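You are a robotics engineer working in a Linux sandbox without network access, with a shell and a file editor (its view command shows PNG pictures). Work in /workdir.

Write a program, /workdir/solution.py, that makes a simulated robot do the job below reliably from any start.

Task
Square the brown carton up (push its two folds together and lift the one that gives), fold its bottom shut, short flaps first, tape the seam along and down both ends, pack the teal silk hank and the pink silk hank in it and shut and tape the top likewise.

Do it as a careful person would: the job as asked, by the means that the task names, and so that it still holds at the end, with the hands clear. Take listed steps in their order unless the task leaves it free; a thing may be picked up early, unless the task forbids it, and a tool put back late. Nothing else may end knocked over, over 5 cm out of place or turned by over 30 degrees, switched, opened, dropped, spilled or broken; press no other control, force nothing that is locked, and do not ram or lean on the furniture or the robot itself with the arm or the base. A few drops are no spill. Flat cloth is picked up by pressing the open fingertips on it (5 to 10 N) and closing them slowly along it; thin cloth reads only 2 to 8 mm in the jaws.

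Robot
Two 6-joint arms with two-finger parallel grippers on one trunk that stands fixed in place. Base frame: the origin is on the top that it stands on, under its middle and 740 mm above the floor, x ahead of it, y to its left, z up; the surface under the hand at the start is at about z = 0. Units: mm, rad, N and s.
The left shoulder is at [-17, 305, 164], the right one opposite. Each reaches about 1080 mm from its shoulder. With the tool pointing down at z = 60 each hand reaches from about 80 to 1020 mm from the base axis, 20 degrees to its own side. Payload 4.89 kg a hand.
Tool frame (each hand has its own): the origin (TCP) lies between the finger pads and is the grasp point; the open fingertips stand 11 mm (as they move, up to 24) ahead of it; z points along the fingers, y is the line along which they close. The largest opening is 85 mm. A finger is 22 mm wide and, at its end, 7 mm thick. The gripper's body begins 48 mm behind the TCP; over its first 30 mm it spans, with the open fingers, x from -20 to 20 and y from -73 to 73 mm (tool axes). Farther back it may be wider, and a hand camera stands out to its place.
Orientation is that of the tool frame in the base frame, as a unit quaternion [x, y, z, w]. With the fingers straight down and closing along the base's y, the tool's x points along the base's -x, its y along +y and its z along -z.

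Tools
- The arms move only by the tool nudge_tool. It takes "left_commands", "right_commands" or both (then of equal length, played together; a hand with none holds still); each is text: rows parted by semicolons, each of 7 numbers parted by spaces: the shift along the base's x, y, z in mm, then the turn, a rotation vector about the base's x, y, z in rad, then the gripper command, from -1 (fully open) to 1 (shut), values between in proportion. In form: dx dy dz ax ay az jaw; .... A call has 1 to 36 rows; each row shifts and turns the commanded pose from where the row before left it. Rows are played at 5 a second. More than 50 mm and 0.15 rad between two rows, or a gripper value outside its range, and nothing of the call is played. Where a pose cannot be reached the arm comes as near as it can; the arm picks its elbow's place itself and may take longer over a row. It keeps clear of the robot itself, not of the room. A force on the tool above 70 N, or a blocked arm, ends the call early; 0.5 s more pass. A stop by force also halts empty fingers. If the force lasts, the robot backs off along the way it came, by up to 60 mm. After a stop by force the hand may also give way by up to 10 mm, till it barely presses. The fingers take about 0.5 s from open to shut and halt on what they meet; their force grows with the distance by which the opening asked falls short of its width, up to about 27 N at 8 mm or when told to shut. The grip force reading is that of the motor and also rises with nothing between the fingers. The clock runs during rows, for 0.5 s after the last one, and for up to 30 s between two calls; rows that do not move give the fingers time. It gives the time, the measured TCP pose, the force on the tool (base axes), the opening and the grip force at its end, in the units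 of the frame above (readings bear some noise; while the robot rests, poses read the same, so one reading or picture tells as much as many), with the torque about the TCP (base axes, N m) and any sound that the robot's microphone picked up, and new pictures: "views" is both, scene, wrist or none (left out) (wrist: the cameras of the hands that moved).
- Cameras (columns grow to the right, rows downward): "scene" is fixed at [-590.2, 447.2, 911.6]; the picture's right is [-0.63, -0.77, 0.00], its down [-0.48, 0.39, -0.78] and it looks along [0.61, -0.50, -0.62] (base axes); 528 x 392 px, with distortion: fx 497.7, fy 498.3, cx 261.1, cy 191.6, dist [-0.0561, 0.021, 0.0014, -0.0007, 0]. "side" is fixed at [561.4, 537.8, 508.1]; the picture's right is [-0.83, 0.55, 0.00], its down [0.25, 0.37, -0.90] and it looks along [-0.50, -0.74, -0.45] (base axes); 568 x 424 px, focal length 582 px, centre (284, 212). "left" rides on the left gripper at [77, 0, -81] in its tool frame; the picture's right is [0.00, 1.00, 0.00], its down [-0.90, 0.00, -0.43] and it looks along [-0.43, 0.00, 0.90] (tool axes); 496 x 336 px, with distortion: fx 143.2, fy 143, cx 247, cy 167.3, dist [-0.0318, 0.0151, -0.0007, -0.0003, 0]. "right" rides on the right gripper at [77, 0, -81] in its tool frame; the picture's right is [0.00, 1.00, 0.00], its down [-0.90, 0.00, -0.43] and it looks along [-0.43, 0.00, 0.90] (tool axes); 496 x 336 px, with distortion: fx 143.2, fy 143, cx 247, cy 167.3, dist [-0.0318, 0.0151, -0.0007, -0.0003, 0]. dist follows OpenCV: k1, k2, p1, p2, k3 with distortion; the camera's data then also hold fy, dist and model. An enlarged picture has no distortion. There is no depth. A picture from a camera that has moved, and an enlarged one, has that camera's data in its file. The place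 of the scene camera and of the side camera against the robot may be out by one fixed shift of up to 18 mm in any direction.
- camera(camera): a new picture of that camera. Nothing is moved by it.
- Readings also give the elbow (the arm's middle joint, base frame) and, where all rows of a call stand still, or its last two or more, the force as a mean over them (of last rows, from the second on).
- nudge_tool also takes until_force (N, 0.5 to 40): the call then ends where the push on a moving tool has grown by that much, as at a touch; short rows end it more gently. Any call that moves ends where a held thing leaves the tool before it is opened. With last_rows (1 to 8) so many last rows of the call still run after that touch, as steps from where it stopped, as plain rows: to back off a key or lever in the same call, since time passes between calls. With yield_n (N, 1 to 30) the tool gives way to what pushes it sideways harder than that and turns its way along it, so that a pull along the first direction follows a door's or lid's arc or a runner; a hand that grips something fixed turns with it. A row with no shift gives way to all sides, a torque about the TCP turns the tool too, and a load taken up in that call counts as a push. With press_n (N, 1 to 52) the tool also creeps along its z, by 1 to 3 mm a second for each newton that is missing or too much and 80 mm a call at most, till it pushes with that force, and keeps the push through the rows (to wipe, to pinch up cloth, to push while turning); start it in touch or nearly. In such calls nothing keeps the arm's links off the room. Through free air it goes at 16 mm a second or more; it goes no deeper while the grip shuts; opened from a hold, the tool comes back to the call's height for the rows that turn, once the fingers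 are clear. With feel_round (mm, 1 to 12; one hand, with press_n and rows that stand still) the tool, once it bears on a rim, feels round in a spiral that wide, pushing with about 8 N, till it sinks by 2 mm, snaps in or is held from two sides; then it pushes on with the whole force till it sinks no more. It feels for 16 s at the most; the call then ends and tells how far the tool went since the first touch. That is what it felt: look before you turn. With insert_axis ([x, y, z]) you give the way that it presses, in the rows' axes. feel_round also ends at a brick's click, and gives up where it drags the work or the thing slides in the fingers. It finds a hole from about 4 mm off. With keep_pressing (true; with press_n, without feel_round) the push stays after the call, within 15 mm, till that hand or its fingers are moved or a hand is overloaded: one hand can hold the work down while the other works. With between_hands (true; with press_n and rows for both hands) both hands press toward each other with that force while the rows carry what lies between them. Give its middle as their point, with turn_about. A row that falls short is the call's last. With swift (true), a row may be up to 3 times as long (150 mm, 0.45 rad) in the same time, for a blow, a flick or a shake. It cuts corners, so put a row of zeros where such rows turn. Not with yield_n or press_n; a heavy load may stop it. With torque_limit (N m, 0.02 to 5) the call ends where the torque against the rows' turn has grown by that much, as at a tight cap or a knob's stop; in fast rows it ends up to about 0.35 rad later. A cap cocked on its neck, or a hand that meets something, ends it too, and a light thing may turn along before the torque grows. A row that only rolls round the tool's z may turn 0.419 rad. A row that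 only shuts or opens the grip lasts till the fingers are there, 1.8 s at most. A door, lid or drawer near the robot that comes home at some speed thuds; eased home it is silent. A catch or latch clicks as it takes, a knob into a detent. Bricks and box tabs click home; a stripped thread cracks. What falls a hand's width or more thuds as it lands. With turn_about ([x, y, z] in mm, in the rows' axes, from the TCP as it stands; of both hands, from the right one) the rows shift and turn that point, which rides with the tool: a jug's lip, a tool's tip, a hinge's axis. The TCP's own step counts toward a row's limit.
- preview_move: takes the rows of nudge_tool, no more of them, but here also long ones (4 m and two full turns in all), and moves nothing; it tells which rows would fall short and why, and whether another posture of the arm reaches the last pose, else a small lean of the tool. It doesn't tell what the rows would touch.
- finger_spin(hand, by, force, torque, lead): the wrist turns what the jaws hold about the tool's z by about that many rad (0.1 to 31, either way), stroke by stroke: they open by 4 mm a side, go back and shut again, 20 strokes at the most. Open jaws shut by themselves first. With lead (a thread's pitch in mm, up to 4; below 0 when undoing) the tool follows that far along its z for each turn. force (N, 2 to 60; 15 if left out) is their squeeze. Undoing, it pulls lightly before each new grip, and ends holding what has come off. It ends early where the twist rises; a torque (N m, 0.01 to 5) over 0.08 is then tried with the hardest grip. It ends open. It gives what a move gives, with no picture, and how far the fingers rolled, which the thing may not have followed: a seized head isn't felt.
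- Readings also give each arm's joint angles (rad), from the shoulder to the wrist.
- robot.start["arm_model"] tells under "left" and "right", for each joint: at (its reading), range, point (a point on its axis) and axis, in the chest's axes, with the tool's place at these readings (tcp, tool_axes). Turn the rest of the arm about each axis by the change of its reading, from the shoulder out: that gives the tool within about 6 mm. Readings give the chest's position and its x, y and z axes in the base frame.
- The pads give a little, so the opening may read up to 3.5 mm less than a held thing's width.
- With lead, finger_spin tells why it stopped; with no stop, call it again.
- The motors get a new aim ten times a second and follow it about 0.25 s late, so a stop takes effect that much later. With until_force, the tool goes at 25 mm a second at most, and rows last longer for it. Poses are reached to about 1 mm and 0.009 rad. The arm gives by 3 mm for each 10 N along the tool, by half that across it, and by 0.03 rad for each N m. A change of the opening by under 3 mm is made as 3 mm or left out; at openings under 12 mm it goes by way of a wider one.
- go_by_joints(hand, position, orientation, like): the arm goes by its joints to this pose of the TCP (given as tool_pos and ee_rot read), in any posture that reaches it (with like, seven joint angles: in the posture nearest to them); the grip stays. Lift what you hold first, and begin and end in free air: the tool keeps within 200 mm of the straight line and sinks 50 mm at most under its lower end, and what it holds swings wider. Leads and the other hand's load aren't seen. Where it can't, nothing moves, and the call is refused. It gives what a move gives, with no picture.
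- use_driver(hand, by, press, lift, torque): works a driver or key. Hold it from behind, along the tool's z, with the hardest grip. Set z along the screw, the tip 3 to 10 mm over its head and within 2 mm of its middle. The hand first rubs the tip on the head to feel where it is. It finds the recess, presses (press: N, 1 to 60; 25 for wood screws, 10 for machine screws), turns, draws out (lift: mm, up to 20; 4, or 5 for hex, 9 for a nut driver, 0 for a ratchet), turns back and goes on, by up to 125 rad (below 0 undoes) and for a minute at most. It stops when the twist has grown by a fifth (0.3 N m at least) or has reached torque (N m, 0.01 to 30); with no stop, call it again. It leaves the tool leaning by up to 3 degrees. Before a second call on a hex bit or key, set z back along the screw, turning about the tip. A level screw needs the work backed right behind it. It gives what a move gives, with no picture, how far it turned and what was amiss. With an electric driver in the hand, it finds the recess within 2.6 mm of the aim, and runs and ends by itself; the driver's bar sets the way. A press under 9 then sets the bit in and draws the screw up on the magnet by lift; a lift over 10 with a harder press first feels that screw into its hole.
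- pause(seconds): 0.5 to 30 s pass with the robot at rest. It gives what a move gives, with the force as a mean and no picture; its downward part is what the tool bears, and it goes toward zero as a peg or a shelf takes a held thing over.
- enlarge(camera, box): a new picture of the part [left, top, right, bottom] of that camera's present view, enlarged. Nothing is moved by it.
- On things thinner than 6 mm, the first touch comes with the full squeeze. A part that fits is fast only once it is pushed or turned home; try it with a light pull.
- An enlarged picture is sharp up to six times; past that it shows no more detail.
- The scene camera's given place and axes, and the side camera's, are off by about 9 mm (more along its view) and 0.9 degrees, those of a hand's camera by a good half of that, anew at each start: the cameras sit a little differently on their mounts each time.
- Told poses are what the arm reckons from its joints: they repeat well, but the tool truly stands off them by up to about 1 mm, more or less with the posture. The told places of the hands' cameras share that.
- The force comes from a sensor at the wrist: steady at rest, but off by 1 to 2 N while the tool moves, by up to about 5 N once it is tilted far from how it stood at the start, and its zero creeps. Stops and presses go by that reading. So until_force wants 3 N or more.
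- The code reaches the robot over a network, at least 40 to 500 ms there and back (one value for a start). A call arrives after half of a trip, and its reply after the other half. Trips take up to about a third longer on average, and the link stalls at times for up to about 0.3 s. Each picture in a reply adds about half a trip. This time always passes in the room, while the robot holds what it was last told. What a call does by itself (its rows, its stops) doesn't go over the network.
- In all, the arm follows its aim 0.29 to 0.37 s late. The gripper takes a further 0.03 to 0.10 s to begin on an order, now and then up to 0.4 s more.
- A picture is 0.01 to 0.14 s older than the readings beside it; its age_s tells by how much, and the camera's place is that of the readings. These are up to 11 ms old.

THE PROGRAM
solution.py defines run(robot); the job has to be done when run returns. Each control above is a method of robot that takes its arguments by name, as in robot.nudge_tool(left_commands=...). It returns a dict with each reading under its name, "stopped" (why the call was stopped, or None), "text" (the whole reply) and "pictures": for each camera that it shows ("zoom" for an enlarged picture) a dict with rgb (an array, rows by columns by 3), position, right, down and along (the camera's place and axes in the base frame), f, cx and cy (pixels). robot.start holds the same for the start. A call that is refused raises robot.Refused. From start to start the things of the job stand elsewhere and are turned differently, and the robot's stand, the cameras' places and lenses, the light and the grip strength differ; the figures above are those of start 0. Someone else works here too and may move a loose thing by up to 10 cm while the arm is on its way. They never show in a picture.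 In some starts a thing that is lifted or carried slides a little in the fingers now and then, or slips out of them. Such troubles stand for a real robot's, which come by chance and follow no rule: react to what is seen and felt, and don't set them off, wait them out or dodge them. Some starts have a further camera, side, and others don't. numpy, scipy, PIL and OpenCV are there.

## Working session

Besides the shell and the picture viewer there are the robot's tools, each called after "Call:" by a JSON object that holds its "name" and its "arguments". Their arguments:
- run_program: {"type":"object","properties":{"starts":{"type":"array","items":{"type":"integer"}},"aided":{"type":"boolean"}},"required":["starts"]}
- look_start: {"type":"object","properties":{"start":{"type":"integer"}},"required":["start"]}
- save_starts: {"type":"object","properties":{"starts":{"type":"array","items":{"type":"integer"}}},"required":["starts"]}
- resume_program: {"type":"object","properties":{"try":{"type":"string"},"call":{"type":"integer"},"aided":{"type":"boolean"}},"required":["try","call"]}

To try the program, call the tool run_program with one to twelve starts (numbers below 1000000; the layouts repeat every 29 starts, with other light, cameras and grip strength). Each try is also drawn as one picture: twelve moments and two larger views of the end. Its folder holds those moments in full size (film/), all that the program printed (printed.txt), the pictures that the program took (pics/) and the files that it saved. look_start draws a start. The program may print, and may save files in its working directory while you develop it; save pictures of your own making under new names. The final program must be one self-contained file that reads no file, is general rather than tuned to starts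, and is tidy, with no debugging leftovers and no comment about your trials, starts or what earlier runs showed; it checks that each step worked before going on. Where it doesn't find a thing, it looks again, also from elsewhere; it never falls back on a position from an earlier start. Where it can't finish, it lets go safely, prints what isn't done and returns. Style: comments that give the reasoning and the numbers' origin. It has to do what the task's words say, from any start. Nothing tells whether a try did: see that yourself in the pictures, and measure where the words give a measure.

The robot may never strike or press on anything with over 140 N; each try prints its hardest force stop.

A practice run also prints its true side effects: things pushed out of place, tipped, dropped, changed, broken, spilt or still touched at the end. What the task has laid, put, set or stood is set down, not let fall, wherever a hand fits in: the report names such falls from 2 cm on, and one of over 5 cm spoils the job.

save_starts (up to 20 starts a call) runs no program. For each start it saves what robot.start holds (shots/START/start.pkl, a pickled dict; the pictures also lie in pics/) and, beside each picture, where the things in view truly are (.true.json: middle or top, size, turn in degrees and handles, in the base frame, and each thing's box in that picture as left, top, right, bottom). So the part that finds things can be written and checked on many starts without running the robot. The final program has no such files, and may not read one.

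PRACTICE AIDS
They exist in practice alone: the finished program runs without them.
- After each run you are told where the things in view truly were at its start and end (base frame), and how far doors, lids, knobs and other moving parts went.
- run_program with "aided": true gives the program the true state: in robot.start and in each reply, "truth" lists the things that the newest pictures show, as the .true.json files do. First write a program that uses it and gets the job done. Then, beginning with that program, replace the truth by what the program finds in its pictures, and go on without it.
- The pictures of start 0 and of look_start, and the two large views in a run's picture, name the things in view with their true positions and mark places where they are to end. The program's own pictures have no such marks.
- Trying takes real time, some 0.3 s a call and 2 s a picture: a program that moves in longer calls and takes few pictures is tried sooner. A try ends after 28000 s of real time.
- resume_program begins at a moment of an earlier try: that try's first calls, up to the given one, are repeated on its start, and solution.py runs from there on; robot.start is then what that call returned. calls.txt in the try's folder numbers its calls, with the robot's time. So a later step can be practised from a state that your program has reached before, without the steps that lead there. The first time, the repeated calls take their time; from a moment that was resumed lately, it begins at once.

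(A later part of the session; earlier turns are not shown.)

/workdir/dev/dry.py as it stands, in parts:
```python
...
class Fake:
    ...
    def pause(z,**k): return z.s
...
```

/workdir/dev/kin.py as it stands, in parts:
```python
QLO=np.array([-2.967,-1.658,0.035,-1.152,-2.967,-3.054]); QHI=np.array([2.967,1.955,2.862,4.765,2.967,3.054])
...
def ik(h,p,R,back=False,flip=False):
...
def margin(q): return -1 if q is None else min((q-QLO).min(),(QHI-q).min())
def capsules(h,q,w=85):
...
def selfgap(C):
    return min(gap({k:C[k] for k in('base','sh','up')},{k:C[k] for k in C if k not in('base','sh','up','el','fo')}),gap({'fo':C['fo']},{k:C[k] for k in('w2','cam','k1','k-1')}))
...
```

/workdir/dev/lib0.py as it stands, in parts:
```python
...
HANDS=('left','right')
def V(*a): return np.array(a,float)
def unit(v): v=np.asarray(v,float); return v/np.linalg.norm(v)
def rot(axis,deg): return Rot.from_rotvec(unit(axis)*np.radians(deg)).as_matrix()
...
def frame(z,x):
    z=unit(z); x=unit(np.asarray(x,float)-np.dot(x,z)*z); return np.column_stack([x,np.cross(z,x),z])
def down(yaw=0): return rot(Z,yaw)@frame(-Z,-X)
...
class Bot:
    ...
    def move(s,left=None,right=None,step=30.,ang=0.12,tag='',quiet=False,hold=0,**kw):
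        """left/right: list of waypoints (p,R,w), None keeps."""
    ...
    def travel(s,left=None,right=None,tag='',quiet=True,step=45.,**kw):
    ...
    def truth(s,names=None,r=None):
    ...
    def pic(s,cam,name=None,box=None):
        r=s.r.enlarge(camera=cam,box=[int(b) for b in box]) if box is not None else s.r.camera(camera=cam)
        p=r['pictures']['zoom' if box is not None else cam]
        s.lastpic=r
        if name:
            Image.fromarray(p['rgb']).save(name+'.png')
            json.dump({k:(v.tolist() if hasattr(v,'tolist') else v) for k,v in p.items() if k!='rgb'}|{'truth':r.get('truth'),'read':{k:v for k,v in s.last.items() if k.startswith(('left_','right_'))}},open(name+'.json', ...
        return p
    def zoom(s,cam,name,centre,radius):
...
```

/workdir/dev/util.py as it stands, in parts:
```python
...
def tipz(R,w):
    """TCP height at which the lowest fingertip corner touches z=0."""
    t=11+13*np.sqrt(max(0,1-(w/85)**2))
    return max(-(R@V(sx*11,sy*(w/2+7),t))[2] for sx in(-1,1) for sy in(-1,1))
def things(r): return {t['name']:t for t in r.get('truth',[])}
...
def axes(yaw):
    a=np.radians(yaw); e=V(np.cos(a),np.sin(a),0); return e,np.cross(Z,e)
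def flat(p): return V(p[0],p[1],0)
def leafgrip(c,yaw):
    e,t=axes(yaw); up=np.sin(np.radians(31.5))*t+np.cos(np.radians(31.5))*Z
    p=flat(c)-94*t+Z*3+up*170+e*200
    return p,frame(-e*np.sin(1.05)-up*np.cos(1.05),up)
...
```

View /tmp/m.png

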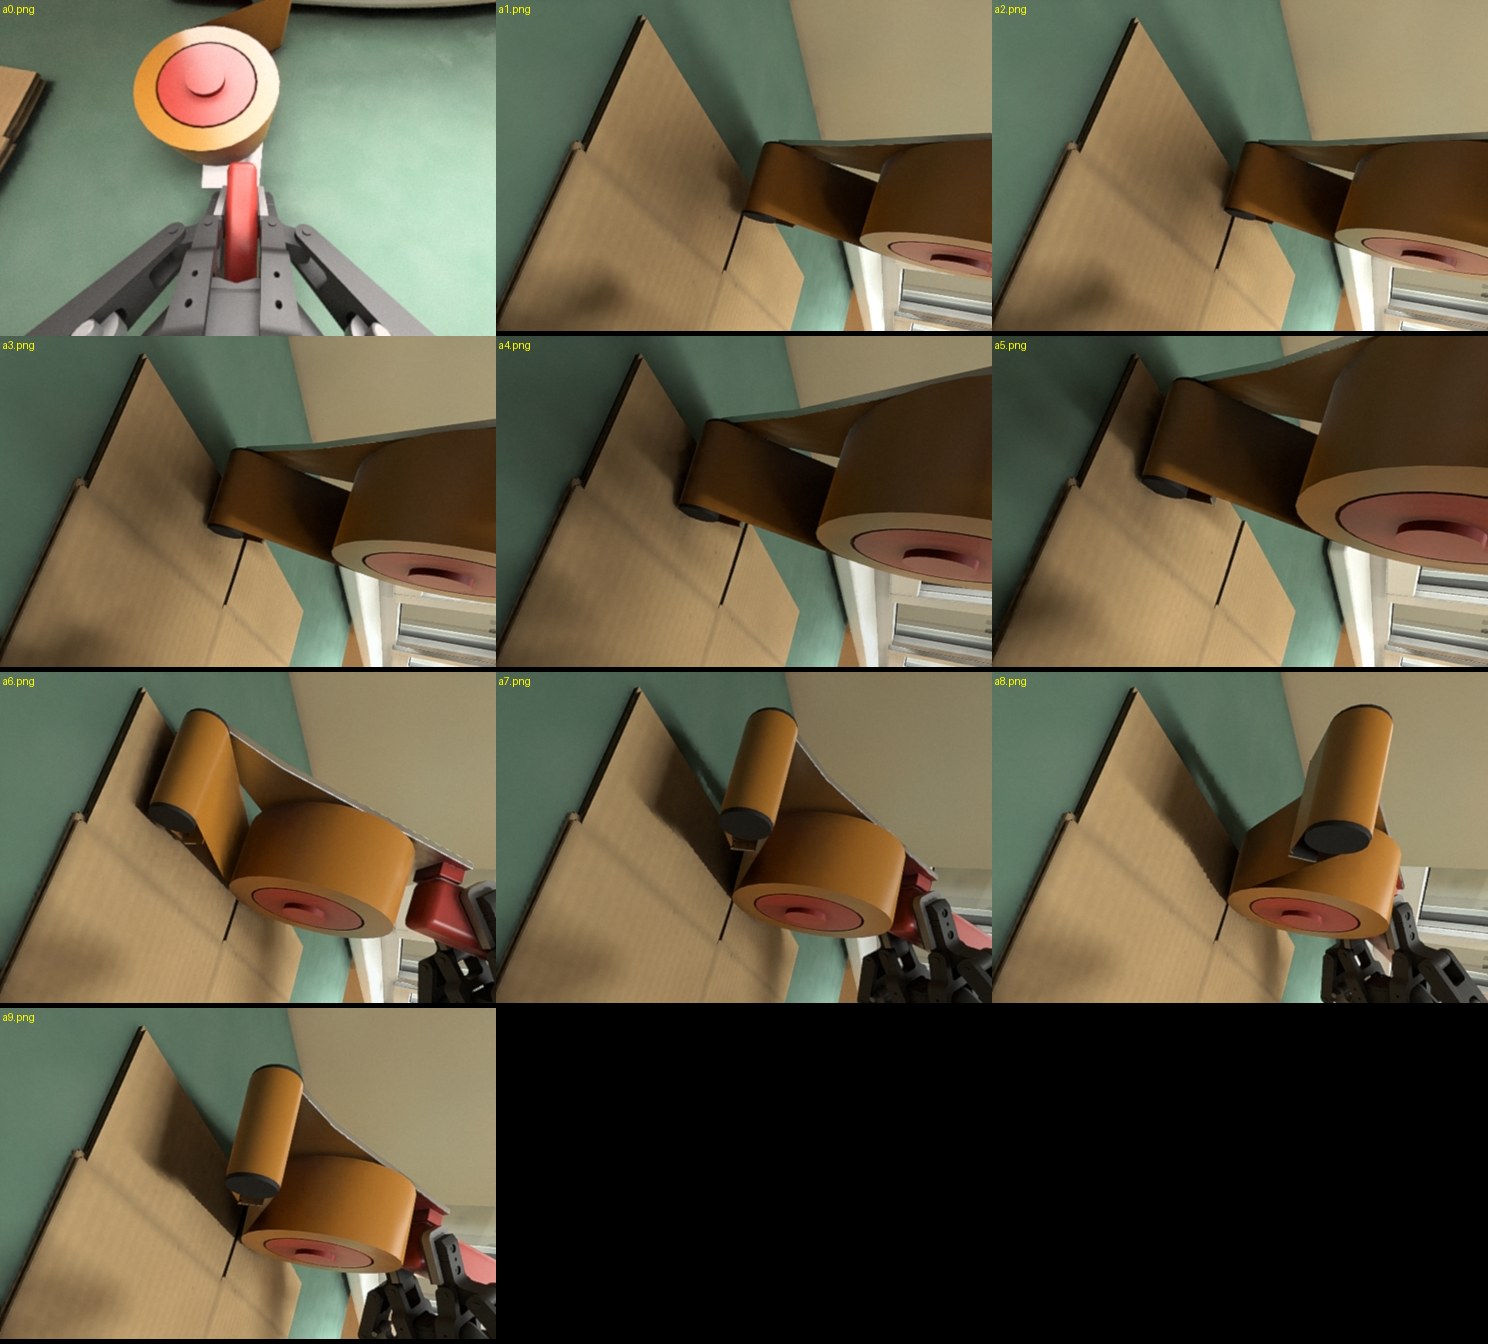

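```bash
cd /workdir/dev; cat > e_sq2.py <<'E'
def st(b,tag=''):
    T=things(b.last); print('   ',tag,{n[13:].replace(' flap','').replace('bottom','b'):round(t['now']) for n,t in T.items() if 'now' in t and (abs(t['now'])>.5) and n[13:] not in('back wall','right wall')},[(T[k].get('centre',T[k].get('top')),T[k]['yaw'],T[k].get('tilt')) for k in('brown carton','brown carton inside') if k in T])
def square(b,over):
    C=things(b.last)['brown carton inside']; e,t=axes(C['yaw']); c=flat(C['top'])+39.5*t
    A=c-106*e+4*Z; B=c+106*e+4*Z
    def LP(a,sq): 
        lean=np.clip(a-50,0,44); r=np.radians(a)
        R=frame(-Z+e*np.tan(np.radians(lean)),-e); tip=R@V(-11,0,21); z=tipz(R,40)+0.5; h=z+tip[2]-4
        d=(h*np.cos(r)-4)/np.sin(r) if a>60 else -4
        p=A+e*(d+sq)-tip; p[2]=z; return p,R,40
    def RP(a,sq,dz=0):
        R=frame(-Z+e*np.tan(np.radians(np.interp(a,[2,90,120],[0,25,55]))),e); r=np.radians(a)
        P=B+142*(np.cos(r)*e+np.sin(r)*Z)+4*e+4*Z
        return P-sq*unit(P-A)-R@V(-11,0,10)+dz*Z,R,40
    b.move(left=LP(2,8),right=RP(2,8),step=3)
    b.move(right=[RP(a,8) for a in (3,4,5,6,8,10)],step=3)
    As=range(15,106,5); sq=lambda a:np.interp(a,[10,20,30,60],[8,0,-1,-1])
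    b.move(left=[LP(a,sq(a)) for a in As],right=[RP(a,sq(a)) for a in As],step=14); st(b)
    return RP,e
E
cat > e.py <<'E'
def main(robot):
    b=Bot(robot); RP,e=square(b,0)
    b.move(right=RP(110,0,-1));st(b)
    b.move(left=[(b.p['left']-e*30,),(b.p['left']-e*110+Z*40,)]);st(b)
    for top in (130,140,150):
        b.move(right=[RP(a,0,-1) for a in range(115,top+1,5)],step=14,hold=2);st(b,top)
        b.zoom('side','a%d'%top,V(430,-150,70),250)
        for a in (120,110,100,90,80):
            b.move(right=RP(a,-2,2),step=14,hold=2);st(b,a)
        b.last=robot.pause(seconds=5); st(b,'wait')
        b.move(right=[RP(a,0,-1) for a in range(85,111,5)],step=14,hold=2);st(b,110)
E
./mk lib0.py kin.py util.py e_sq2.py e.py
```

```text
(no output)
```

Call:
{"name": "resume_program", "arguments": {"try": "015_start8", "call": 18, "aided": true}}

```text
start 8: the program ran to its end; ended at 94 s after 25 calls; force stops 1, the hardest at 77 N; side effects: post carton back is still touched; picture: runs/026_start8/film.png
truly, at the start (base frame, mm): teal silk hank middle [187.0, 208.0, 27.0], turned 5.0 degrees; brown carton inside top [168.0, -72.0, 79.0], turned -95.0 degrees; pink silk hank middle [195.0, 123.0, 27.0], turned 5.0 degrees; carton leaflet middle [504.0, -201.0, 133.0], turned -94.0 degrees; blue towel middle [290.0, 366.0, 26.0], its own corners [[234.0, 280.0, 9.0], [267.0, 335.0, 1.0], [325.0, 450.0, 1.0], [230.0, 330.0, 14.0]], 16% lying open; brown carton left top flap middle [290.0, -47.0, 8.0], turned to 0.0 degrees (shut 90.0, open 0.0); brown carton front top flap middle [291.0, -82.0, 2.0], turned to 0.0 degrees (shut 90.0, open 0.0); brown carton back top flap middle [278.0, -232.0, 11.0], turned to 0.0 degrees (shut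 90.0, open 0.0)
truly, at the end (base frame, mm): brown carton middle [432.0, -109.0, 2.0], turned -89.0 degrees; teal silk hank middle [187.0, 208.0, 27.0], turned 5.0 degrees; brown carton inside top [393.0, -110.0, 79.0], turned -89.0 degrees; pink silk hank middle [195.0, 123.0, 27.0], turned 5.0 degrees; brown carton left wall middle [431.0, 55.0, 55.0], turned to 135.0 degrees (shut 90.0, open 0.0); brown carton right wall middle [433.0, -167.0, 58.0], turned to 135.0 degrees (shut 90.0, open 0.0); brown carton left bottom flap middle [351.0, 54.0, 55.0], turned to 0.0 degrees (shut 90.0, open 0.0); brown carton left top flap middle [511.0, 56.0, 55.0], turned to 0.0 degrees (shut 90.0, open 0.0); brown carton right bottom flap middle [353.0, -168.0, 58.0], turned to -0.0 degrees (shut 90.0, open 0.0); brown carton right top flap middle [513.0, -167.0, 58.0], turned to -0.0 degrees (shut 90.0, open 0.0); brown carton back wall middle [431.0, -3.0, 111.0], turned to 45.0 degrees (shut 90.0, open 0.0); brown carton front bottom flap middle [348.0, -110.0, 2.0], turned to 0.2 degrees (shut 90.0, open 0.0); brown carton back bottom flap middle [347.0, -4.0, 111.0], turned to 0.0 degrees (shut 90.0, open 0.0); brown carton front top flap middle [516.0, -109.0, 2.0], turned to 0.2 degrees (shut 90.0, open 0.0); brown carton back top flap middle [515.0, -2.0, 111.0], turned to 0.0 degrees (shut 90.0, open 0.0); carton leaflet middle [608.0, 285.0, 133.0], turned -90.0 degrees
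truly, parts that move: brown carton left top flap turns from 90 (shut) to 0 (open) degrees: 0 at the start, 0 to 0 on the way, 0 at the end; brown carton front top flap turns from 90 (shut) to 0 (open) degrees: 0 at the start, 0 to 0.2 on the way, 0.2 at the end; brown carton back top flap turns from 90 (shut) to 0 (open) degrees: 0 at the start, 0 to 0 on the way, 0 at the end; brown carton right wall turns from 90 (shut) to 0 (open) degrees: 2 at the start, 2 to 135 on the way, 135 at the end; brown carton left wall turns from 90 (shut) to 0 (open) degrees: 2 at the start, 2 to 135 on the way, 135 at the end; brown carton right bottom flap turns from 90 (shut) to 0 (open) degrees: -0 at the start, -0 to -0 on the way, -0 at the end; brown carton right top flap turns from 90 (shut) to 0 (open) degrees: -0 at the start, -0 to -0 on the way, -0 at the end; brown carton left bottom flap turns from 90 (shut) to 0 (open) degrees: 0 at the start, 0 to 0 on the way, 0 at the end
```

```bash
cd /workdir/dev; ./show
```

```text
runs/026_start8
[45.8]  | l [429.3 -21.2  22.8] e[ 0.8 10.8 -0.2] a2.1 F[-1.1 37.5  6.3] w40.3 | r [ 430.1 -411.5   24.4] e[  1.6 -11.6   1.6] a1.6 F[ -0.4 -40.1   0.9] w41.3
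[48.1]  | r [ 430.2 -408.6   44.8] e[  1.7 -11.1   2.4] a1.3 F[ -0.8 -37.4   3.8] w41.3
[52.7]  | l [428.7  -8.5  23.8] e[ 0.2 -0.6 -0.5] a0.2 F[ 0.5  3.9 -0.2] w40.0 | r [ 429.  -221.9  160.5] e[ 0.5 -0.9 -0. ] a0.5 F[ 1.5 -2.   0.5] w40.6
     {'left wall': 109} [([429.0, -142.0, 9.0], -90.0, 4), ([390.0, -147.0, 86.0], -90.0, None)]
[53.6]  | r [ 429.1 -207.5  155.5] e[ 0.6 -0.4  0.2] a0.4 F[ 1.  -1.8  0.9] w40.3
     {'left wall': 115} [([429.0, -142.0, 9.0], -90.0, 4), ([390.0, -147.0, 86.0], -90.0, None)]
[55.1]  | l [428.3 102.2  63.5] e[-0.2  0.1 -0.8] a0.1 F[ 0.8  3.7 -0.1] w40.0
     {'left wall': 110} [([429.0, -141.0, 2.0], -90.0, 0), ([390.0, -141.0, 79.0], -90.0, None)]
[57.0]  | r [ 428.7 -162.6  130.3] e[ 0.2 -0.8 -0.2] a0.7 F[ 2.2 -1.9  0.4] w40.3
    130 {'left wall': 129} [([429.0, -138.0, 2.0], -90.0, 0), ([389.0, -138.0, 79.0], -90.0, None)]
[59.1]  | r [ 428.3 -184.3  148.4] e[-0.2 -0.7 -0.6] a0.4 F[ 2.  -0.9 -0.6] w40.3
    120 {'left wall': 118} [([429.0, -137.0, 2.0], -90.0, 0), ([389.0, -137.0, 79.0], -90.0, None)]
[60.6]  | r [ 429.2 -209.6  160.1] e[ 0.7 -0.9  0.5] a0.4 F[ 1.8 -0.9 -1.1] w40.3
    110 {'left wall': 107} [([429.0, -136.0, 2.0], -90.0, 0), ([390.0, -137.0, 79.0], -90.0, None)]
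[62.1]  | r [ 429.  -235.5  165.8] e[ 0.5 -0.3  0.3] a0.3 F[ 1.3 -0.6 -0.7] w40.3
    100 {'left wall': 97} [([429.0, -136.0, 2.0], -90.0, 0), ([390.0, -136.0, 79.0], -90.0, None)]
[63.6]  | r [ 429.3 -262.9  167.2] e[ 0.8 -0.5  0.4] a0.5 F[ 0.7 -0.2 -0.2] w40.3
    90 {'left wall': 87} [([429.0, -136.0, 2.0], -90.0, 0), ([390.0, -136.0, 79.0], -90.0, None)]
[65.1]  | r [ 428.8 -288.3  164. ] e[ 0.3 -0.5 -0.3] a0.4 F[ 0.6 -0.3 -0.3] w40.6
    80 {'left wall': 77} [([429.0, -136.0, 2.0], -90.0, 0), ([390.0, -136.0, 79.0], -90.0, None)]
    wait {'left wall': 77} [([429.0, -136.0, 2.0], -90.0, 0), ([390.0, -136.0, 79.0], -90.0, None)]
[73.2]  | r [ 428.8 -207.7  155.5] e[ 0.3 -0.6  0.2] a0.4 F[ 1.8 -1.4 -0.2] w40.6
    110 {'left wall': 104} [([430.0, -121.0, 2.0], -90.0, 0), ([390.0, -121.0, 79.0], -90.0, None)]
[75.5]  | r [ 429.  -145.3  113.7] e[ 0.5 -1.   0.7] a0.4 F[ 1.4 -2.9  4.5] w40.6
    140 {'left wall': 135} [([430.0, -122.0, 2.0], -90.0, 0), ([390.0, -122.0, 79.0], -90.0, None)]
[77.7]  | r [ 428.6 -184.9  149.2] e[ 0.1 -1.3  0.2] a0.5 F[ 2.4 -1.  -1.1] w40.3
    120 {'left wall': 114} [([430.0, -122.0, 2.0], -90.0, 0), ([391.0, -122.0, 79.0], -90.0, None)]
[79.2]  | r [ 429.  -209.6  159.5] e[ 0.5 -0.9 -0.1] a0.4 F[ 2.3 -0.5 -1.2] w40.6
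    110 {'left wall': 102} [([430.0, -122.0, 2.0], -90.0, 0), ([390.0, -122.0, 79.0], -90.0, None)]
[80.7]  | r [ 428.3 -235.8  165.5] e[-0.2 -0.6 -0. ] a0.2 F[ 1.7 -0.4 -0.7] w40.3
    100 {'left wall': 92} [([430.0, -122.0, 2.0], -90.0, 0), ([390.0, -122.0, 79.0], -90.0, None)]
[82.2]  | r [ 429.1 -263.5  166.7] e[ 0.6 -1.1 -0.1] a0.3 F[ 1.1 -0.3 -0.5] w40.3
    90 {'left wall': 81} [([430.0, -122.0, 2.0], -90.0, 0), ([390.0, -122.0, 79.0], -90.0, None)]
[83.7]  | r [ 428.6 -288.9  164.4] e[ 0.1 -1.1  0.1] a0.4 F[ 1.  -0.1 -0.6] w40.3
    80 {'left wall': 81} [([430.0, -122.0, 2.0], -90.0, 0), ([390.0, -122.0, 79.0], -90.0, None)]
    wait {'left wall': 81} [([430.0, -122.0, 2.0], -90.0, 0), ([390.0, -122.0, 79.0], -90.0, None)]
[91.8]  | r [ 428.6 -208.   155.4] e[ 0.1 -0.9  0.1] a0.6 F[ 1.8 -1.2 -0.4] w40.3
    110 {'left wall': 104} [([430.0, -120.0, 2.0], -90.0, 0), ([390.0, -120.0, 79.0], -90.0, None)]
[94.4]  | r [ 431.3 -133.1  113.1] e[ 2.8 -3.  20.4] a2.1 F[ 1.9 -1.5  3.3] w40.6 STOP stopped in row 10 (right hand): the force on the tool passed its limit at 77 N (the readings are from after the stop); the commanded pose is no
^^^^^^^^^^^^^^^^^^^^^^^^^^^^^^^^^^^^^^^^^^^^^^^^^^
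  File "solution.py", line 54, in move
    return s.play(seq+[seq[-1]]*hold,tag,quiet,**kw)
           ~~~~~~^^^^^^^^^^^^^^^^^^^^^^^^^^^^^^^^^^^
  File "solution.py", line 112, in play
    if 'as much as was asked' not in s.last['stopped']: raise RuntimeError(s.last['stopped'])
                                                        ^^^^^^^^^^^^^^^^^^^^^^^^^^^^^^^^^^^^^
RuntimeError: stopped in row 10 (right hand): the force on the tool passed its limit at 77 N (the readings are from after the stop); the commanded pose is now the measured one
43 94.4 s nudge_tool
04:38:37
```

```bash
cd /workdir/dev; cat >> e_sq2.py <<'E'
def clamp(c,e,roll,gap,w=70,lean=35):
    out={}
    for h,sg in (('left',1),('right',-1)):
        R=rot(-e,roll)@frame(-Z+sg*e*np.tan(np.radians(lean)),-sg*e)
        out[h]=(c-sg*e*(110+gap)-R@V(-11,0,16),R,w)
    return out
def both(L): return {h:[o[h] for o in L] for h in HANDS}
def quarter(b,c,e,c1,e1=-Y):
    b.travel(**clamp(c+Z*60,e,-45,45))
    b.move(**clamp(c,e,-45,25),quiet=1)
    b.move(**clamp(c,e,-45,-4),step=5,hold=2); st(b,'clamped')
    m=flat(c1)+Z*165
    b.move(**both([clamp(flat(c)+Z*max(130,c[2]+30),e,-45,-4)]+[clamp(m,e1,r,-4) for r in range(-45,46,5)]+[clamp(c1+Z*10,e1,45,-4)]),step=20); st(b,'turned')
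    b.move(**clamp(c1,e1,45,-4),step=3,hold=1); st(b,'down')
    b.move(**clamp(c1,e1,45,6),step=3,quiet=1); b.move(**clamp(c1,e1,45,40),quiet=1); st(b,'free')
E
cat > e.py <<'E'
def main(robot):
    b=Bot(robot); RP,e=square(b,0)
    b.move(right=RP(110,0,-1),quiet=1)
    b.move(left=[(b.p['left']-e*30,),(b.p['left']-e*110+Z*40,)],quiet=1)
    b.move(right=[RP(a,0,-1) for a in range(115,131,5)],step=14,quiet=1)
    b.move(right=[RP(a,0,-1) for a in range(131,145)],until_force=5);st(b)
    b.move(right=[RP(a,-2,2) for a in range(130,65,-5)],step=14);st(b)
    T=things(b.last); c=flat(T['brown carton']['centre'] if 'brown carton' in T else V(430,-137,0))+Z*75+e*12
    b.move(right=(b.p['right']+e*20+Z*20,),quiet=1)
    quarter(b,c,e,V(430,-50,120.5))
    b.travel(**clamp(V(430,-50,225),-Y,0,25,40)); st(b)
    b.zoom('side','a1',V(430,-50,150),200); b.pic('left','a2'); b.pic('right','a3')
    print([(t['name'][13:],t['centre'],t.get('pivot')) for t in b.lastpic['truth'] if 'pivot' in t])
E
./mk lib0.py kin.py util.py e_sq2.py e.py; ./dr 8 026
```

```text
    if margin(q)<0.02: raise RuntimeError(f'unreachable {h} {p} {q if q is None else np.degrees(q)}')
RuntimeError: unreachable right [ 424.2 -310.2   79.8] [ -43.8   -6.4  167.1  162.9   35.4 -147.5]
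dry done
```

```bash
cd /workdir/dev; cat >> kin.py <<'E'
def boxgap(C,c,R,half):
    best=(1e9,'')
    for n,(a,b,r) in C.items():
        P=(a+(b-a)*np.linspace(0,1,15)[:,None]-c)@R; q=np.abs(P)-half
        best=min(best,((np.linalg.norm(np.maximum(q,0),axis=1)+np.minimum(q.max(1),0)).min()-r,n))
    return best
def leafbox(c=V(630,295,0)):
    up=V(np.sin(np.radians(31.5)),0,np.cos(np.radians(31.5)))
    return c-94*X+up*155,np.column_stack([up,Y,np.cross(up,Y)]),V(155,210,4)
def quality(h,p,R,w=85):
    q=ik(h,p,R)
    if q is None: return (-99,'ik')
    C=capsules(h,q,w)
    return min((np.degrees(margin(q))*4,'lim%d'%np.minimum(q-QLO,QHI-q).argmin()),((np.degrees(q[4])-15)*3,'sing'),(selfgap(C)[0],'self'),(boxgap(C,*leafbox())[0],'leaf'),(min(755-max(c[0][0],c[1][0])-c[2] for c in C.values()),'wall'),(min(min(c[0][2],c[1][2])-c[2] for n,c in C.items() if n[0] not in 'fb'),'table'))
E
cat > pre.py <<'E'
for f in ('lib0.py','kin.py','util.py','e_sq2.py'): exec(open('/workdir/dev/'+f).read())
E
cat > /tmp/g.py <<'E'
exec(open('pre.py').read())
for x in (400,430,460):
  for y in (-100,-50,0):
    for lean in (25,35):
      for r0 in (-45,-30,-15):
        o=[min(quality(h,*clamp(V(x,y,z),-Y,r,g,70,lean)[h]) for z,r,g in ((75,r0,0),(75,r0,40),(165,r0+45,0),(75,r0+90,0),(120,r0+90,40))) for h in HANDS]
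        print(x,y,lean,r0,[(round(a),b) for a,b in o])
E
python3 /tmp/g.py
```

```text
400 -100 25 -45 [(50, 'table'), (-76, 'self')]
400 -100 25 -30 [(-7, 'leaf'), (-3, 'self')]
400 -100 25 -15 [(-43, 'leaf'), (21, 'table')]
400 -100 35 -45 [(45, 'lim2'), (-63, 'self')]
400 -100 35 -30 [(5, 'leaf'), (1, 'self')]
400 -100 35 -15 [(-41, 'leaf'), (19, 'table')]
400 -50 25 -45 [(29, 'lim2'), (-41, 'self')]
400 -50 25 -30 [(-7, 'leaf'), (10, 'lim2')]
400 -50 25 -15 [(-43, 'leaf'), (21, 'table')]
400 -50 35 -45 [(19, 'lim2'), (-55, 'self')]
400 -50 35 -30 [(5, 'leaf'), (2, 'self')]
400 -50 35 -15 [(-41, 'leaf'), (19, 'table')]
400 0 25 -45 [(2, 'lim2'), (2, 'lim2')]
400 0 25 -30 [(-7, 'leaf'), (25, 'lim2')]
400 0 25 -15 [(-43, 'leaf'), (21, 'table')]
400 0 35 -45 [(-10, 'self'), (-10, 'self')]
400 0 35 -30 [(5, 'leaf'), (15, 'lim2')]
400 0 35 -15 [(-41, 'leaf'), (19, 'table')]
430 -100 25 -45 [(28, 'leaf'), (-38, 'self')]
430 -100 25 -30 [(-32, 'leaf'), (18, 'lim2')]
430 -100 25 -15 [(-44, 'leaf'), (21, 'table')]
430 -100 35 -45 [(34, 'leaf'), (-34, 'self')]
430 -100 35 -30 [(-20, 'leaf'), (20, 'lim2')]
430 -100 35 -15 [(-45, 'leaf'), (19, 'table')]
430 -50 25 -45 [(28, 'leaf'), (-6, 'self')]
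430 -50 25 -30 [(-32, 'leaf'), (27, 'lim2')]
430 -50 25 -15 [(-44, 'leaf'), (21, 'table')]
430 -50 35 -45 [(34, 'leaf'), (-14, 'self')]
430 -50 35 -30 [(-20, 'leaf'), (22, 'lim2')]
430 -50 35 -15 [(-45, 'leaf'), (19, 'table')]
430 0 25 -45 [(19, 'lim2'), (19, 'lim2')]
430 0 25 -30 [(-32, 'leaf'), (35, 'table')]
430 0 25 -15 [(-44, 'leaf'), (21, 'table')]
430 0 35 -45 [(12, 'lim2'), (12, 'lim2')]
430 0 35 -30 [(-20, 'leaf'), (32, 'table')]
430 0 35 -15 [(-45, 'leaf'), (19, 'table')]
460 -100 25 -45 [(2, 'leaf'), (1, 'self')]
460 -100 25 -30 [(-44, 'leaf'), (35, 'table')]
460 -100 25 -15 [(-46, 'leaf'), (16, 'wall')]
460 -100 35 -45 [(8, 'leaf'), (3, 'self')]
460 -100 35 -30 [(-42, 'leaf'), (32, 'table')]
460 -100 35 -15 [(-45, 'leaf'), (19, 'table')]
460 -50 25 -45 [(2, 'leaf'), (17, 'lim2')]
460 -50 25 -30 [(-44, 'leaf'), (35, 'table')]
460 -50 25 -15 [(-46, 'leaf'), (16, 'wall')]
460 -50 35 -45 [(8, 'leaf'), (14, 'lim2')]
460 -50 35 -30 [(-42, 'leaf'), (32, 'table')]
460 -50 35 -15 [(-45, 'leaf'), (19, 'table')]
460 0 25 -45 [(2, 'leaf'), (35, 'lim2')]
460 0 25 -30 [(-44, 'leaf'), (35, 'table')]
460 0 25 -15 [(-45, 'leaf'), (16, 'wall')]
460 0 35 -45 [(8, 'leaf'), (31, 'lim2')]
460 0 35 -30 [(-42, 'leaf'), (32, 'table')]
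460 0 35 -15 [(-46, 'leaf'), (19, 'table')]
```

```bash
cd /workdir/dev; cat > /tmp/g.py <<'E'
exec(open('pre.py').read())
for x in (400,430):
  for y in (-150,-100,-50):
    for yaw in (-80,-70,-60):
        r0=-45
        o=[min(quality(h,*clamp(V(x,y,z),axes(yaw)[0],r,g,70,30)[h]) for z,r,g in ((75,r0,0),(75,r0,40),(165,r0+45,0),(75,r0+90,0),(120,r0+90,40))) for h in HANDS]
        print(x,y,yaw,[(round(a),b) for a,b in o])
E
python3 /tmp/g.py
```

```text
400 -150 -80 [(48, 'table'), (-17, 'self')]
400 -150 -70 [(46, 'self'), (25, 'lim2')]
400 -150 -60 [(30, 'self'), (18, 'lim5')]
400 -100 -80 [(48, 'table'), (-18, 'self')]
400 -100 -70 [(48, 'table'), (23, 'lim2')]
400 -100 -60 [(32, 'self'), (22, 'wall')]
400 -50 -80 [(21, 'lim2'), (-6, 'self')]
400 -50 -70 [(31, 'lim2'), (30, 'lim2')]
400 -50 -60 [(37, 'self'), (22, 'wall')]
430 -150 -80 [(48, 'table'), (9, 'lim2')]
430 -150 -70 [(48, 'table'), (27, 'wall')]
430 -150 -60 [(32, 'self'), (-8, 'wall')]
430 -100 -80 [(48, 'table'), (13, 'lim2')]
430 -100 -70 [(48, 'table'), (27, 'wall')]
430 -100 -60 [(36, 'self'), (-8, 'wall')]
430 -50 -80 [(33, 'lim2'), (20, 'lim2')]
430 -50 -70 [(39, 'lim2'), (27, 'wall')]
430 -50 -60 [(41, 'self'), (-8, 'wall')]
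```

```bash
cd /workdir/dev; sed -i 's/w=70,lean=35/w=70,lean=30/' e_sq2.py; cat >> e_sq2.py <<'E'
WC=V(415,-100,0); WY=-72; WE,WT=axes(WY)
def prep(b):
    T=things(b.r.start); L=T['carton leaflet']
    p,R=leafgrip(L['centre'],L['yaw']); p1,R1=leafgrip(V(570,L['centre'][1]+60,0),-90); p2,R2=leafgrip(V(620,290,0),-90)
    b.move(left=(flat(b.p['left'])+Z*340,),right=(flat(b.p['right'])+Z*340,),quiet=1)
    pre=p-60*R[:,2]
    b.travel(right=[(flat(pre)+Z*340,R,60)],left=(V(280,150,340),down(0)))
    b.move(right=[(pre,),(p,)],step=20,quiet=1)
    b.move(right=(p,R,0),hold=3,quiet=1)
    b.move(right=[(p1,R1),(p2,R2)],step=25)
    b.move(right=(p2,R2,50),hold=2,quiet=1);b.move(right=[(p2-Y*60,),(p2+V(-120,-450,100),)],quiet=1);b.truth(['leaf'])
    C=T['brown carton inside']; e,t=axes(C['yaw']); c=flat(C['top'])+39.5*t
    m=c+50*e; R=frame(-Z,-t)
    b.travel(left=(m+Z*200,R,85)); b.move(left=(m+Z*32,),quiet=1)
    b.move(left=(m+Z*15,),until_force=5,step=2,quiet=1)
    b.move(left=(b.p['left']-Z*3,),hold=2,quiet=1)
    b.move(left=(WC+35*WE+Z*b.p['left'][2],frame(-Z,-WT)),step=15,quiet=1)
    b.move(left=(b.p['left']+Z*100,),quiet=1);C=b.truth(['inside'])['brown carton inside']
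    e,t=axes(C['yaw']); c=flat(C['top'])+39.5*t
    A=c-110*e; C=c+260*e
    RL=frame(-Z,-e); RR=frame(-Z,e)
    pl=A-e*22+Z*(tipz(RL,40)+1); pr=C+e*22+Z*(tipz(RR,40)+0.5)
    b.travel(left=(flat(pl)+Z*150,RL,40),right=(pr+Z*150,RR,40))
    b.move(left=(pl+Z*10,),right=(pr+Z*10,),quiet=1)
    b.move(left=(pl,),right=(pr,),step=4,quiet=1)
E
cat > e.py <<'E'
def main(robot):
    b=Bot(robot); prep(b); RP,e=square(b,0)
    b.move(right=RP(110,0,-1),quiet=1)
    b.move(left=[(b.p['left']-e*30,),(b.p['left']-e*110+Z*40,)],quiet=1)
    b.move(right=[RP(a,0,-1) for a in range(115,131,5)],step=14,quiet=1)
    b.move(right=[RP(a,0,-1) for a in range(131,145)],until_force=5);st(b)
    b.move(right=[RP(a,-2,2) for a in range(130,65,-5)],step=14);st(b)
    T=things(b.last)['brown carton inside']; c=flat(T['top'])+39.5*WT+Z*75+e*12
    b.move(right=(b.p['right']+e*20+Z*20,),quiet=1)
    quarter(b,c,e,WC+120.5*Z,WE)
    b.travel(**clamp(WC+225*Z,WE,0,25,40)); st(b)
    b.zoom('side','a1',WC+150*Z,200); b.pic('left','a2'); b.pic('right','a3')
    print([(t['name'][13:],t['centre'],t.get('pivot')) for t in b.lastpic['truth'] if 'pivot' in t])
E
./mk lib0.py kin.py util.py e_sq2.py e.py
```

```text
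(no output)
```

Call:
{"name": "run_program", "arguments": {"starts": [8], "aided": true}}

```text
start 8: the program ran to its end; ended at 66 s after 26 calls; force stops 0; side effects: none; picture: runs/027_start8/film.png
truly, at the start (base frame, mm): teal silk hank middle [187.0, 208.0, 27.0], turned 5.0 degrees; brown carton inside top [168.0, -72.0, 79.0], turned -95.0 degrees; pink silk hank middle [195.0, 123.0, 27.0], turned 5.0 degrees; carton leaflet middle [504.0, -201.0, 133.0], turned -94.0 degrees; blue towel middle [290.0, 366.0, 26.0], its own corners [[234.0, 280.0, 9.0], [267.0, 335.0, 1.0], [325.0, 450.0, 1.0], [230.0, 330.0, 14.0]], 16% lying open; brown carton left top flap middle [290.0, -47.0, 8.0], turned to 0.0 degrees (shut 90.0, open 0.0); brown carton front top flap middle [291.0, -82.0, 2.0], turned to 0.0 degrees (shut 90.0, open 0.0); brown carton back top flap middle [278.0, -232.0, 11.0], turned to 0.0 degrees (shut 90.0, open 0.0)
truly, at the end (base frame, mm): teal silk hank middle [187.0, 208.0, 27.0], turned 5.0 degrees; brown carton inside top [360.0, -79.0, 79.0], turned -79.0 degrees; pink silk hank middle [195.0, 123.0, 27.0], turned 5.0 degrees; brown carton right wall middle [423.0, -193.0, 77.0], turned to 80.2 degrees (shut 90.0, open 0.0); brown carton left wall middle [379.0, 26.0, 78.0], turned to 80.2 degrees (shut 90.0, open 0.0); brown carton right bottom flap middle [344.0, -209.0, 77.0], turned to -0.0 degrees (shut 90.0, open 0.0); brown carton left bottom flap middle [301.0, 11.0, 78.0], turned to 0.0 degrees (shut 90.0, open 0.0); brown carton right top flap middle [501.0, -178.0, 77.0], turned to -0.0 degrees (shut 90.0, open 0.0); brown carton left top flap middle [458.0, 42.0, 78.0], turned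 to 0.0 degrees (shut 90.0, open 0.0); brown carton back wall middle [403.0, -96.0, 153.0], turned to 99.8 degrees (shut 90.0, open 0.0); brown carton back bottom flap middle [321.0, -112.0, 153.0], turned to 0.0 degrees (shut 90.0, open 0.0); brown carton back top flap middle [486.0, -80.0, 153.0], turned to 0.0 degrees (shut 90.0, open 0.0); brown carton front bottom flap middle [316.0, -87.0, 2.0], turned to 0.1 degrees (shut 90.0, open 0.0); order board middle [191.0, 165.0, 3.0], turned -85.0 degrees; brown carton front top flap middle [481.0, -55.0, 2.0], turned to 0.1 degrees (shut 90.0, open 0.0); blue towel middle [290.0, 366.0, 26.0], its own corners [[234.0, 280.0, 9.0], [267.0, 335.0, 1.0], [325.0, 450.0, 1.0], [230.0, 330.0, 14.0]], 16% lying open
truly, parts that move: brown carton left top flap turns from 90 (shut) to 0 (open) degrees: 0 at the start, 0 to 0 on the way, 0 at the end; brown carton front top flap turns from 90 (shut) to 0 (open) degrees: 0 at the start, 0 to 0.1 on the way, 0.1 at the end; brown carton back top flap turns from 90 (shut) to 0 (open) degrees: 0 at the start, 0 to 0 on the way, 0 at the end; brown carton left wall turns from 90 (shut) to 0 (open) degrees: 2 at the start, 2 to 134.6 on the way, 80.2 at the end; brown carton left bottom flap turns from 90 (shut) to 0 (open) degrees: 0 at the start, 0 to 0 on the way, 0 at the end; brown carton front bottom flap turns from 90 (shut) to 0 (open) degrees: 0 at the start, 0 to 0.1 on the way, 0.1 at the end; brown carton right top flap turns from 90 (shut) to 0 (open) degrees: -0 at the start, -0 to -0 on the way, -0 at the end; brown carton right wall turns from 90 (shut) to 0 (open) degrees: 2 at the start, 2 to 134.6 on the way, 80.2 at the end
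```

```bash
cd /workdir/dev; W=900 ./show
```

```text
runs/027_start8
[15.2]  | r [615.1  89.7 149.2] e[ 0.3 -0.3  1.3] a0.9 F[ 0.  -0.5  4.1] w3.2
    T  carton leaflet: [629.0, 289.0, 133.0] yaw-91.0 tilt0;
[27.7]  | l [ 203.2 -125.8   22.7] e[ 0.2 -0.5  7.7] a0.6 F[-0.4  1.3  2.6] w85.1 TOUCH
    T  brown carton inside: [360.0, -90.0, 79.0] yaw-79.0 tiltNone;
[46.1]  | l [374.7  39.   22.7] e[-2.5 10.5 -0.3] a2.1 F[-6.8 35.7 10.3] w40.6 | r [ 450.9 -344.    25.2] e[  3.5 -11.3   2.4] a1.9 F[  6.7 -39.7   0.9] w38.7
[48.4]  | r [ 450.3 -341.    46.5] e[  3.4 -10.7   4.1] a2.0 F[  7.3 -39.3   4.3] w38.7
[52.9]  | l [372.3  51.9  23.7] e[-0.3 -0.2 -0.6] a0.8 F[1.9 1.3 3.9] w40.3 | r [ 413.4 -156.8  161.7] e[0.1 0.3 1.2] a0.3 F[ 1.5 -2.   0.4] w39.7
     {'left wall': 109} [([362.0, -92.0, 86.0], -79.0, None)]
[59.2]  | r [399.9 -87.6 120.8] e[  2.4 -11.8  15.6] a0.3 F[ 2.1 -1.3 -1. ] w39.7 TOUCH
     {'left wall': 135} [([360.0, -80.0, 79.0], -79.0, None)]
[62.8]  | r [ 430.9 -246.4  157.4] e[ 0.2  0.4 -0. ] a0.1 F[ 0.7  0.  -0.4] w39.7
     {'left wall': 80} [([360.0, -79.0, 79.0], -79.0, None)]
^^^^^^
  File "solution.py", line 54, in move
    return s.play(seq+[seq[-1]]*hold,tag,quiet,**kw)
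           ~~~~~~^^^^^^^^^^^^^^^^^^^^^^^^^^^^^^^^^^^
  File "solution.py", line 91, in play
    W=list(seq[0]); s.check(seq)
                    ~~~~~~~^^^^^
  File "solution.py", line 82, in check
    if margin(q)<0.02: raise RuntimeError(f'unreachable {h} {p} {q if q is None else np.degrees(q)}')
                       ^^^^^^^^^^^^^^^^^^^^^^^^^^^^^^^^^^^^^^^^^^^^^^^^^^^^^^^^^^^^^^^^^^^^^^^^^^^^^^
RuntimeError: unreachable right [ 423.2 -229.4   80.9] [ -23.     9.1  164.5  194.    40.8 -127.2]
26 66.4 s nudge_tool
04:42:29
```

View /tmp/m.png

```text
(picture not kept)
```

```bash
cd /workdir/dev; python3 - <<'E'
s=open('e_sq2.py').read()
a=s.index("    C=T['brown carton inside']; e,t=axes(C['yaw']); c=flat(C['top'])+39.5*t\n    m=c+50"); z=s.index("    e,t=axes(C['yaw']); c=flat(C['top'])+39.5*t\n    A=c-110")
s=s[:a]+"""    C=T['brown carton inside']
    for k in range(3):
        e,t=axes(C['yaw']); c=flat(C['top'])+39.5*t
        if np.linalg.norm(c-WC)<6 and abs(C['yaw']-WY)<2: break
        m=c+70*e; R=frame(-Z,-t)
        b.travel(left=(m+Z*(200 if k==0 else 100),R,85)); b.move(left=(m+Z*32,),quiet=1)
        b.move(left=(m+Z*15,),until_force=5,step=2,quiet=1)
        b.move(left=(b.p['left']-Z*5,),hold=2)
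        b.move(left=(WC+70*WE+Z*b.p['left'][2],frame(-Z,-WT)),step=15,quiet=1)
        b.move(left=(b.p['left']+Z*100,),quiet=1);C=b.truth(['inside'])['brown carton inside']
"""+s[z:]
open('e_sq2.py','w').write(s)
E
./mk lib0.py kin.py util.py e_sq2.py e.py
```

```text
(no output)
```

Call:
{"name": "run_program", "arguments": {"starts": [8], "aided": true}}

```text
start 8: the program ran to its end; ended at 97 s after 44 calls; force stops 0; side effects: none; picture: runs/028_start8/film.png
truly, at the start (base frame, mm): teal silk hank middle [187.0, 208.0, 27.0], turned 5.0 degrees; brown carton inside top [168.0, -72.0, 79.0], turned -95.0 degrees; pink silk hank middle [195.0, 123.0, 27.0], turned 5.0 degrees; carton leaflet middle [504.0, -201.0, 133.0], turned -94.0 degrees; blue towel middle [290.0, 366.0, 26.0], its own corners [[234.0, 280.0, 9.0], [267.0, 335.0, 1.0], [325.0, 450.0, 1.0], [230.0, 330.0, 14.0]], 16% lying open; brown carton left top flap middle [290.0, -47.0, 8.0], turned to 0.0 degrees (shut 90.0, open 0.0); brown carton front top flap middle [291.0, -82.0, 2.0], turned to 0.0 degrees (shut 90.0, open 0.0); brown carton back top flap middle [278.0, -232.0, 11.0], turned to 0.0 degrees (shut 90.0, open 0.0)
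truly, at the end (base frame, mm): brown carton middle [346.0, -120.0, 122.0], turned -76.0 degrees; teal silk hank middle [187.0, 208.0, 27.0], turned 5.0 degrees; brown carton inside top [420.0, -101.0, 161.0], turned -76.0 degrees; pink silk hank middle [195.0, 123.0, 27.0], turned 5.0 degrees; brown carton right bottom flap middle [447.0, -207.0, 201.0], turned to -0.0 degrees (shut 90.0, open 0.0); brown carton left bottom flap middle [393.0, 10.0, 201.0], turned to 1.4 degrees (shut 90.0, open 0.0); brown carton right wall middle [447.0, -207.0, 122.0], turned to 92.4 degrees (shut 90.0, open 0.0); brown carton left wall middle [393.0, 11.0, 122.0], turned to 92.4 degrees (shut 90.0, open 0.0); brown carton front bottom flap middle [346.0, -120.0, 205.0], turned to 0.1 degrees (shut 90.0, open 0.0); brown carton back bottom flap middle [493.0, -76.0, 205.0], turned to 0.0 degrees (shut 90.0, open 0.0); brown carton right top flap middle [447.0, -207.0, 42.0], turned to 0.0 degrees (shut 90.0, open 0.0); brown carton left top flap middle [393.0, 11.0, 42.0], turned to 0.0 degrees (shut 90.0, open 0.0); brown carton back wall middle [493.0, -76.0, 122.0], turned to 87.6 degrees (shut 90.0, open 0.0); brown carton front top flap middle [347.0, -119.0, 38.0], turned to 1.4 degrees (shut 90.0, open 0.0); brown carton back top flap middle [493.0, -76.0, 38.0], turned to 0.1 degrees (shut 90.0, open 0.0); order board middle [191.0, 165.0, 3.0], turned -85.0 degrees
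truly, parts that move: brown carton left top flap turns from 90 (shut) to 0 (open) degrees: 0 at the start, 0 to 0 on the way, 0 at the end; brown carton front top flap turns from 90 (shut) to 0 (open) degrees: 0 at the start, 0 to 2.3 on the way, 1.4 at the end; brown carton back top flap turns from 90 (shut) to 0 (open) degrees: 0 at the start, 0 to 2.8 on the way, 0.1 at the end; brown carton left wall turns from 90 (shut) to 0 (open) degrees: 2 at the start, 2 to 134.9 on the way, 92.4 at the end; brown carton left bottom flap turns from 90 (shut) to 0 (open) degrees: 0 at the start, 0 to 3.2 on the way, 1.4 at the end; brown carton front bottom flap turns from 90 (shut) to 0 (open) degrees: 0 at the start, 0 to 0.1 on the way, 0.1 at the end; brown carton right top flap turns from 90 (shut) to 0 (open) degrees: -0 at the start, -0 to -0 on the way, 0 at the end; brown carton right wall turns from 90 (shut) to 0 (open) degrees: 2 at the start, 2 to 134.9 on the way, 92.4 at the end
```

```bash
cd /workdir/dev; W=900 ./show
```

```text
runs/028_start8
[15.4]  | r [614.9  89.8 149. ] e[ 0.1 -0.2  1.1] a0.9 F[-0.3  0.   4.3] w3.2
    T  carton leaflet: [628.0, 289.0, 133.0] yaw-91.0 tilt0;
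[27.8]  | l [ 201.4 -145.7   23.2] e[ 0.2 -0.5  8.2] a0.2 F[0.2 1.2 1.5] w85.1 TOUCH
[29.1]  | l [ 201.4 -145.9   22.7] e[ 0.  -0.2  4.5] a0.3 F[-1.8  0.8 11.3] w85.8
[34.2]  | l [ 436.  -166.1   80.8] e[ -0.6   0.5 -37.4] a0.4 F[-0.5  0.   0.1] w85.1 STOP stopped in row 3 (left hand): the held thing left the tool; the commanded pose is now the measured one
    T  brown carton inside: [364.0, -107.0, 79.0] yaw-75.0 tiltNone;
[39.9]  | l [ 420.5 -164.6   22.9] e[ 0.2 -0.2  7.9] a0.2 F[-0.2  0.8  2.2] w85.1 TOUCH
[41.2]  | l [ 420.6 -164.9   22.6] e[ 0.1 -0.3  4.7] a0.2 F[-1.6  2.8 11.8] w85.8
    T  brown carton inside: [376.0, -110.0, 79.0] yaw-73.0 tiltNone;
[56.5]  | l [378.3  19.8  22.8] e[-2.4 10.2 -0.2] a1.9 F[-10.3  35.5  11. ] w39.7 | r [ 492.6 -353.6   26. ] e[  4.3 -11.4   3.2] a2.1 F[  9.9 -36.9   0.5] w39.7
[58.8]  | r [ 492.1 -350.8   46.9] e[  4.5 -10.9   4.5] a2.1 F[ 11.1 -34.9   3.5] w39.7
[63.3]  | l [374.3  32.5  23.7] e[ 0.6 -0.1 -0.6] a0.2 F[1.8 1.8 2.8] w39.0 | r [ 436.  -171.6  161.9] e[-0.  -0.4  1.4] a0.3 F[ 1.9 -2.   0.6] w40.3
     {'left wall': 108} [([377.0, -112.0, 86.0], -73.0, None)]
    >> ["left hand out of reach, approached as far as the arm can: row 4 (row 4: the arm would meet the robot's body; short by 25.0 mm and 0.0 rad)"]
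    !! {'rightself': (8, 'fo', 'cam')}
    !! {'rightself': (9, 'fo', 'cam')}
[69.6]  | r [ 415.1 -103.4  120.9] e[  3.3 -11.4  15.7] a0.4 F[ 2.6 -1.1 -0.2] w40.3 TOUCH
     {'left wall': 135} [([375.0, -102.0, 79.0], -73.0, None)]
    !! {'rightself': (8, 'fo', 'cam')}
[73.1]  | r [ 462.6 -259.2  157.3] e[-0.1 -0.6 -0.1] a0.3 F[ 0.6  0.1 -0.6] w40.3
     {'left wall': 80} [([375.0, -101.0, 79.0], -73.0, None)]
[81.1]  | l [377.2  11.2  67.3] e[  2.9  -4.9 -13.6] a2.8 F[-11.1  60.8  -1.5] w74.9 | r [ 451.1 -235.9   81.2] e[  4.6 -15.8   0.3] a1.9 F[ 13.3 -57.3  -0.4] w76.8
    clamped {'left wall': 92} [([383.0, -124.0, 79.0], -73.0, None)]
[87.4]  | l [389.   11.3 125.7] e[  6.6  -8.  -10.7] a1.2 F[-10.8  52.    9.3] w76.5 | r [ 465.2 -231.5  140.2] e[  6.4 -15.8   3.8] a2.3 F[ 13.  -51.5  12.8] w76.8
    turned {'left wall': 101, 'left b': 3, 'back top': 3} [([433.0, -120.0, 169.0], -78.0, None)]
[89.9]  | l [388.8  10.8 115.9] e[  6.4  -8.5 -10.5] a0.5 F[-10.5  53.2  10.8] w79.4 | r [ 465.6 -231.2  130.5] e[  6.8 -15.5   4.1] a3.3 F[ 12.9 -50.1  10.5] w76.2
    down {'left wall': 100, 'left b': 2, 'front top': 2} [([431.0, -120.0, 164.0], -78.0, None)]
[92.1]  | l [386.9  13.4 115.9] e[  7.5 -15.4 -10.5] a0.4 F[0.6 8.7 2.8] w72.0 | r [ 465.8 -233.1  128.3] e[ 3.9 -7.9  1.9] a2.1 F[ 2.2 -3.   1.4] w69.1 STOP stopped in row 4 (right hand): the held thing left the tool; the commanded pose is now the measured one
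    free {'left wall': 92, 'left b': 1, 'front top': 1} [([420.0, -101.0, 161.0], -76.0, None)]
     {'left b': 1, 'left wall': 92, 'front top': 1} [([420.0, -101.0, 161.0], -76.0, None)]
[('right bottom flap', [447.0, -207.0, 201.0], [447.0, -207.0, 163.0]), ('left bottom flap', [393.0, 10.0, 201.0], [393.0, 11.0, 163.0]), ('right wall', [447.0, -207.0, 122.0], [374.0, -226.0, 122.0]), ('left wall', [393.0, 11.0, 122.0], [465.0, 30.0, 122.0]), ('front bottom flap', [346.0, -120.0, 205.0], [346.0, -120.0, 167.0]), ('back bottom flap', [493.0, -76.0, 205.0], [493.0, -76.0, 167.0]), ('right top flap', [447.0, -207.0, 42.0], [447.0, -207.0, 80.0]), ('left top flap', [393.0, 11.0, 42.0], [393.0, 11.0, 80.0]), ('back wall', [493.0, -76.0, 122.0], [518.0, -184.0, 122.0]), ('front top flap', [347.0, -119.0, 38.0], [346.0, -120.0, 76.0]), ('back top flap', [493.0, -76.0, 38.0], [493.0, -76.0, 76.0])]
44 96.9 s camera
04:44:10
```

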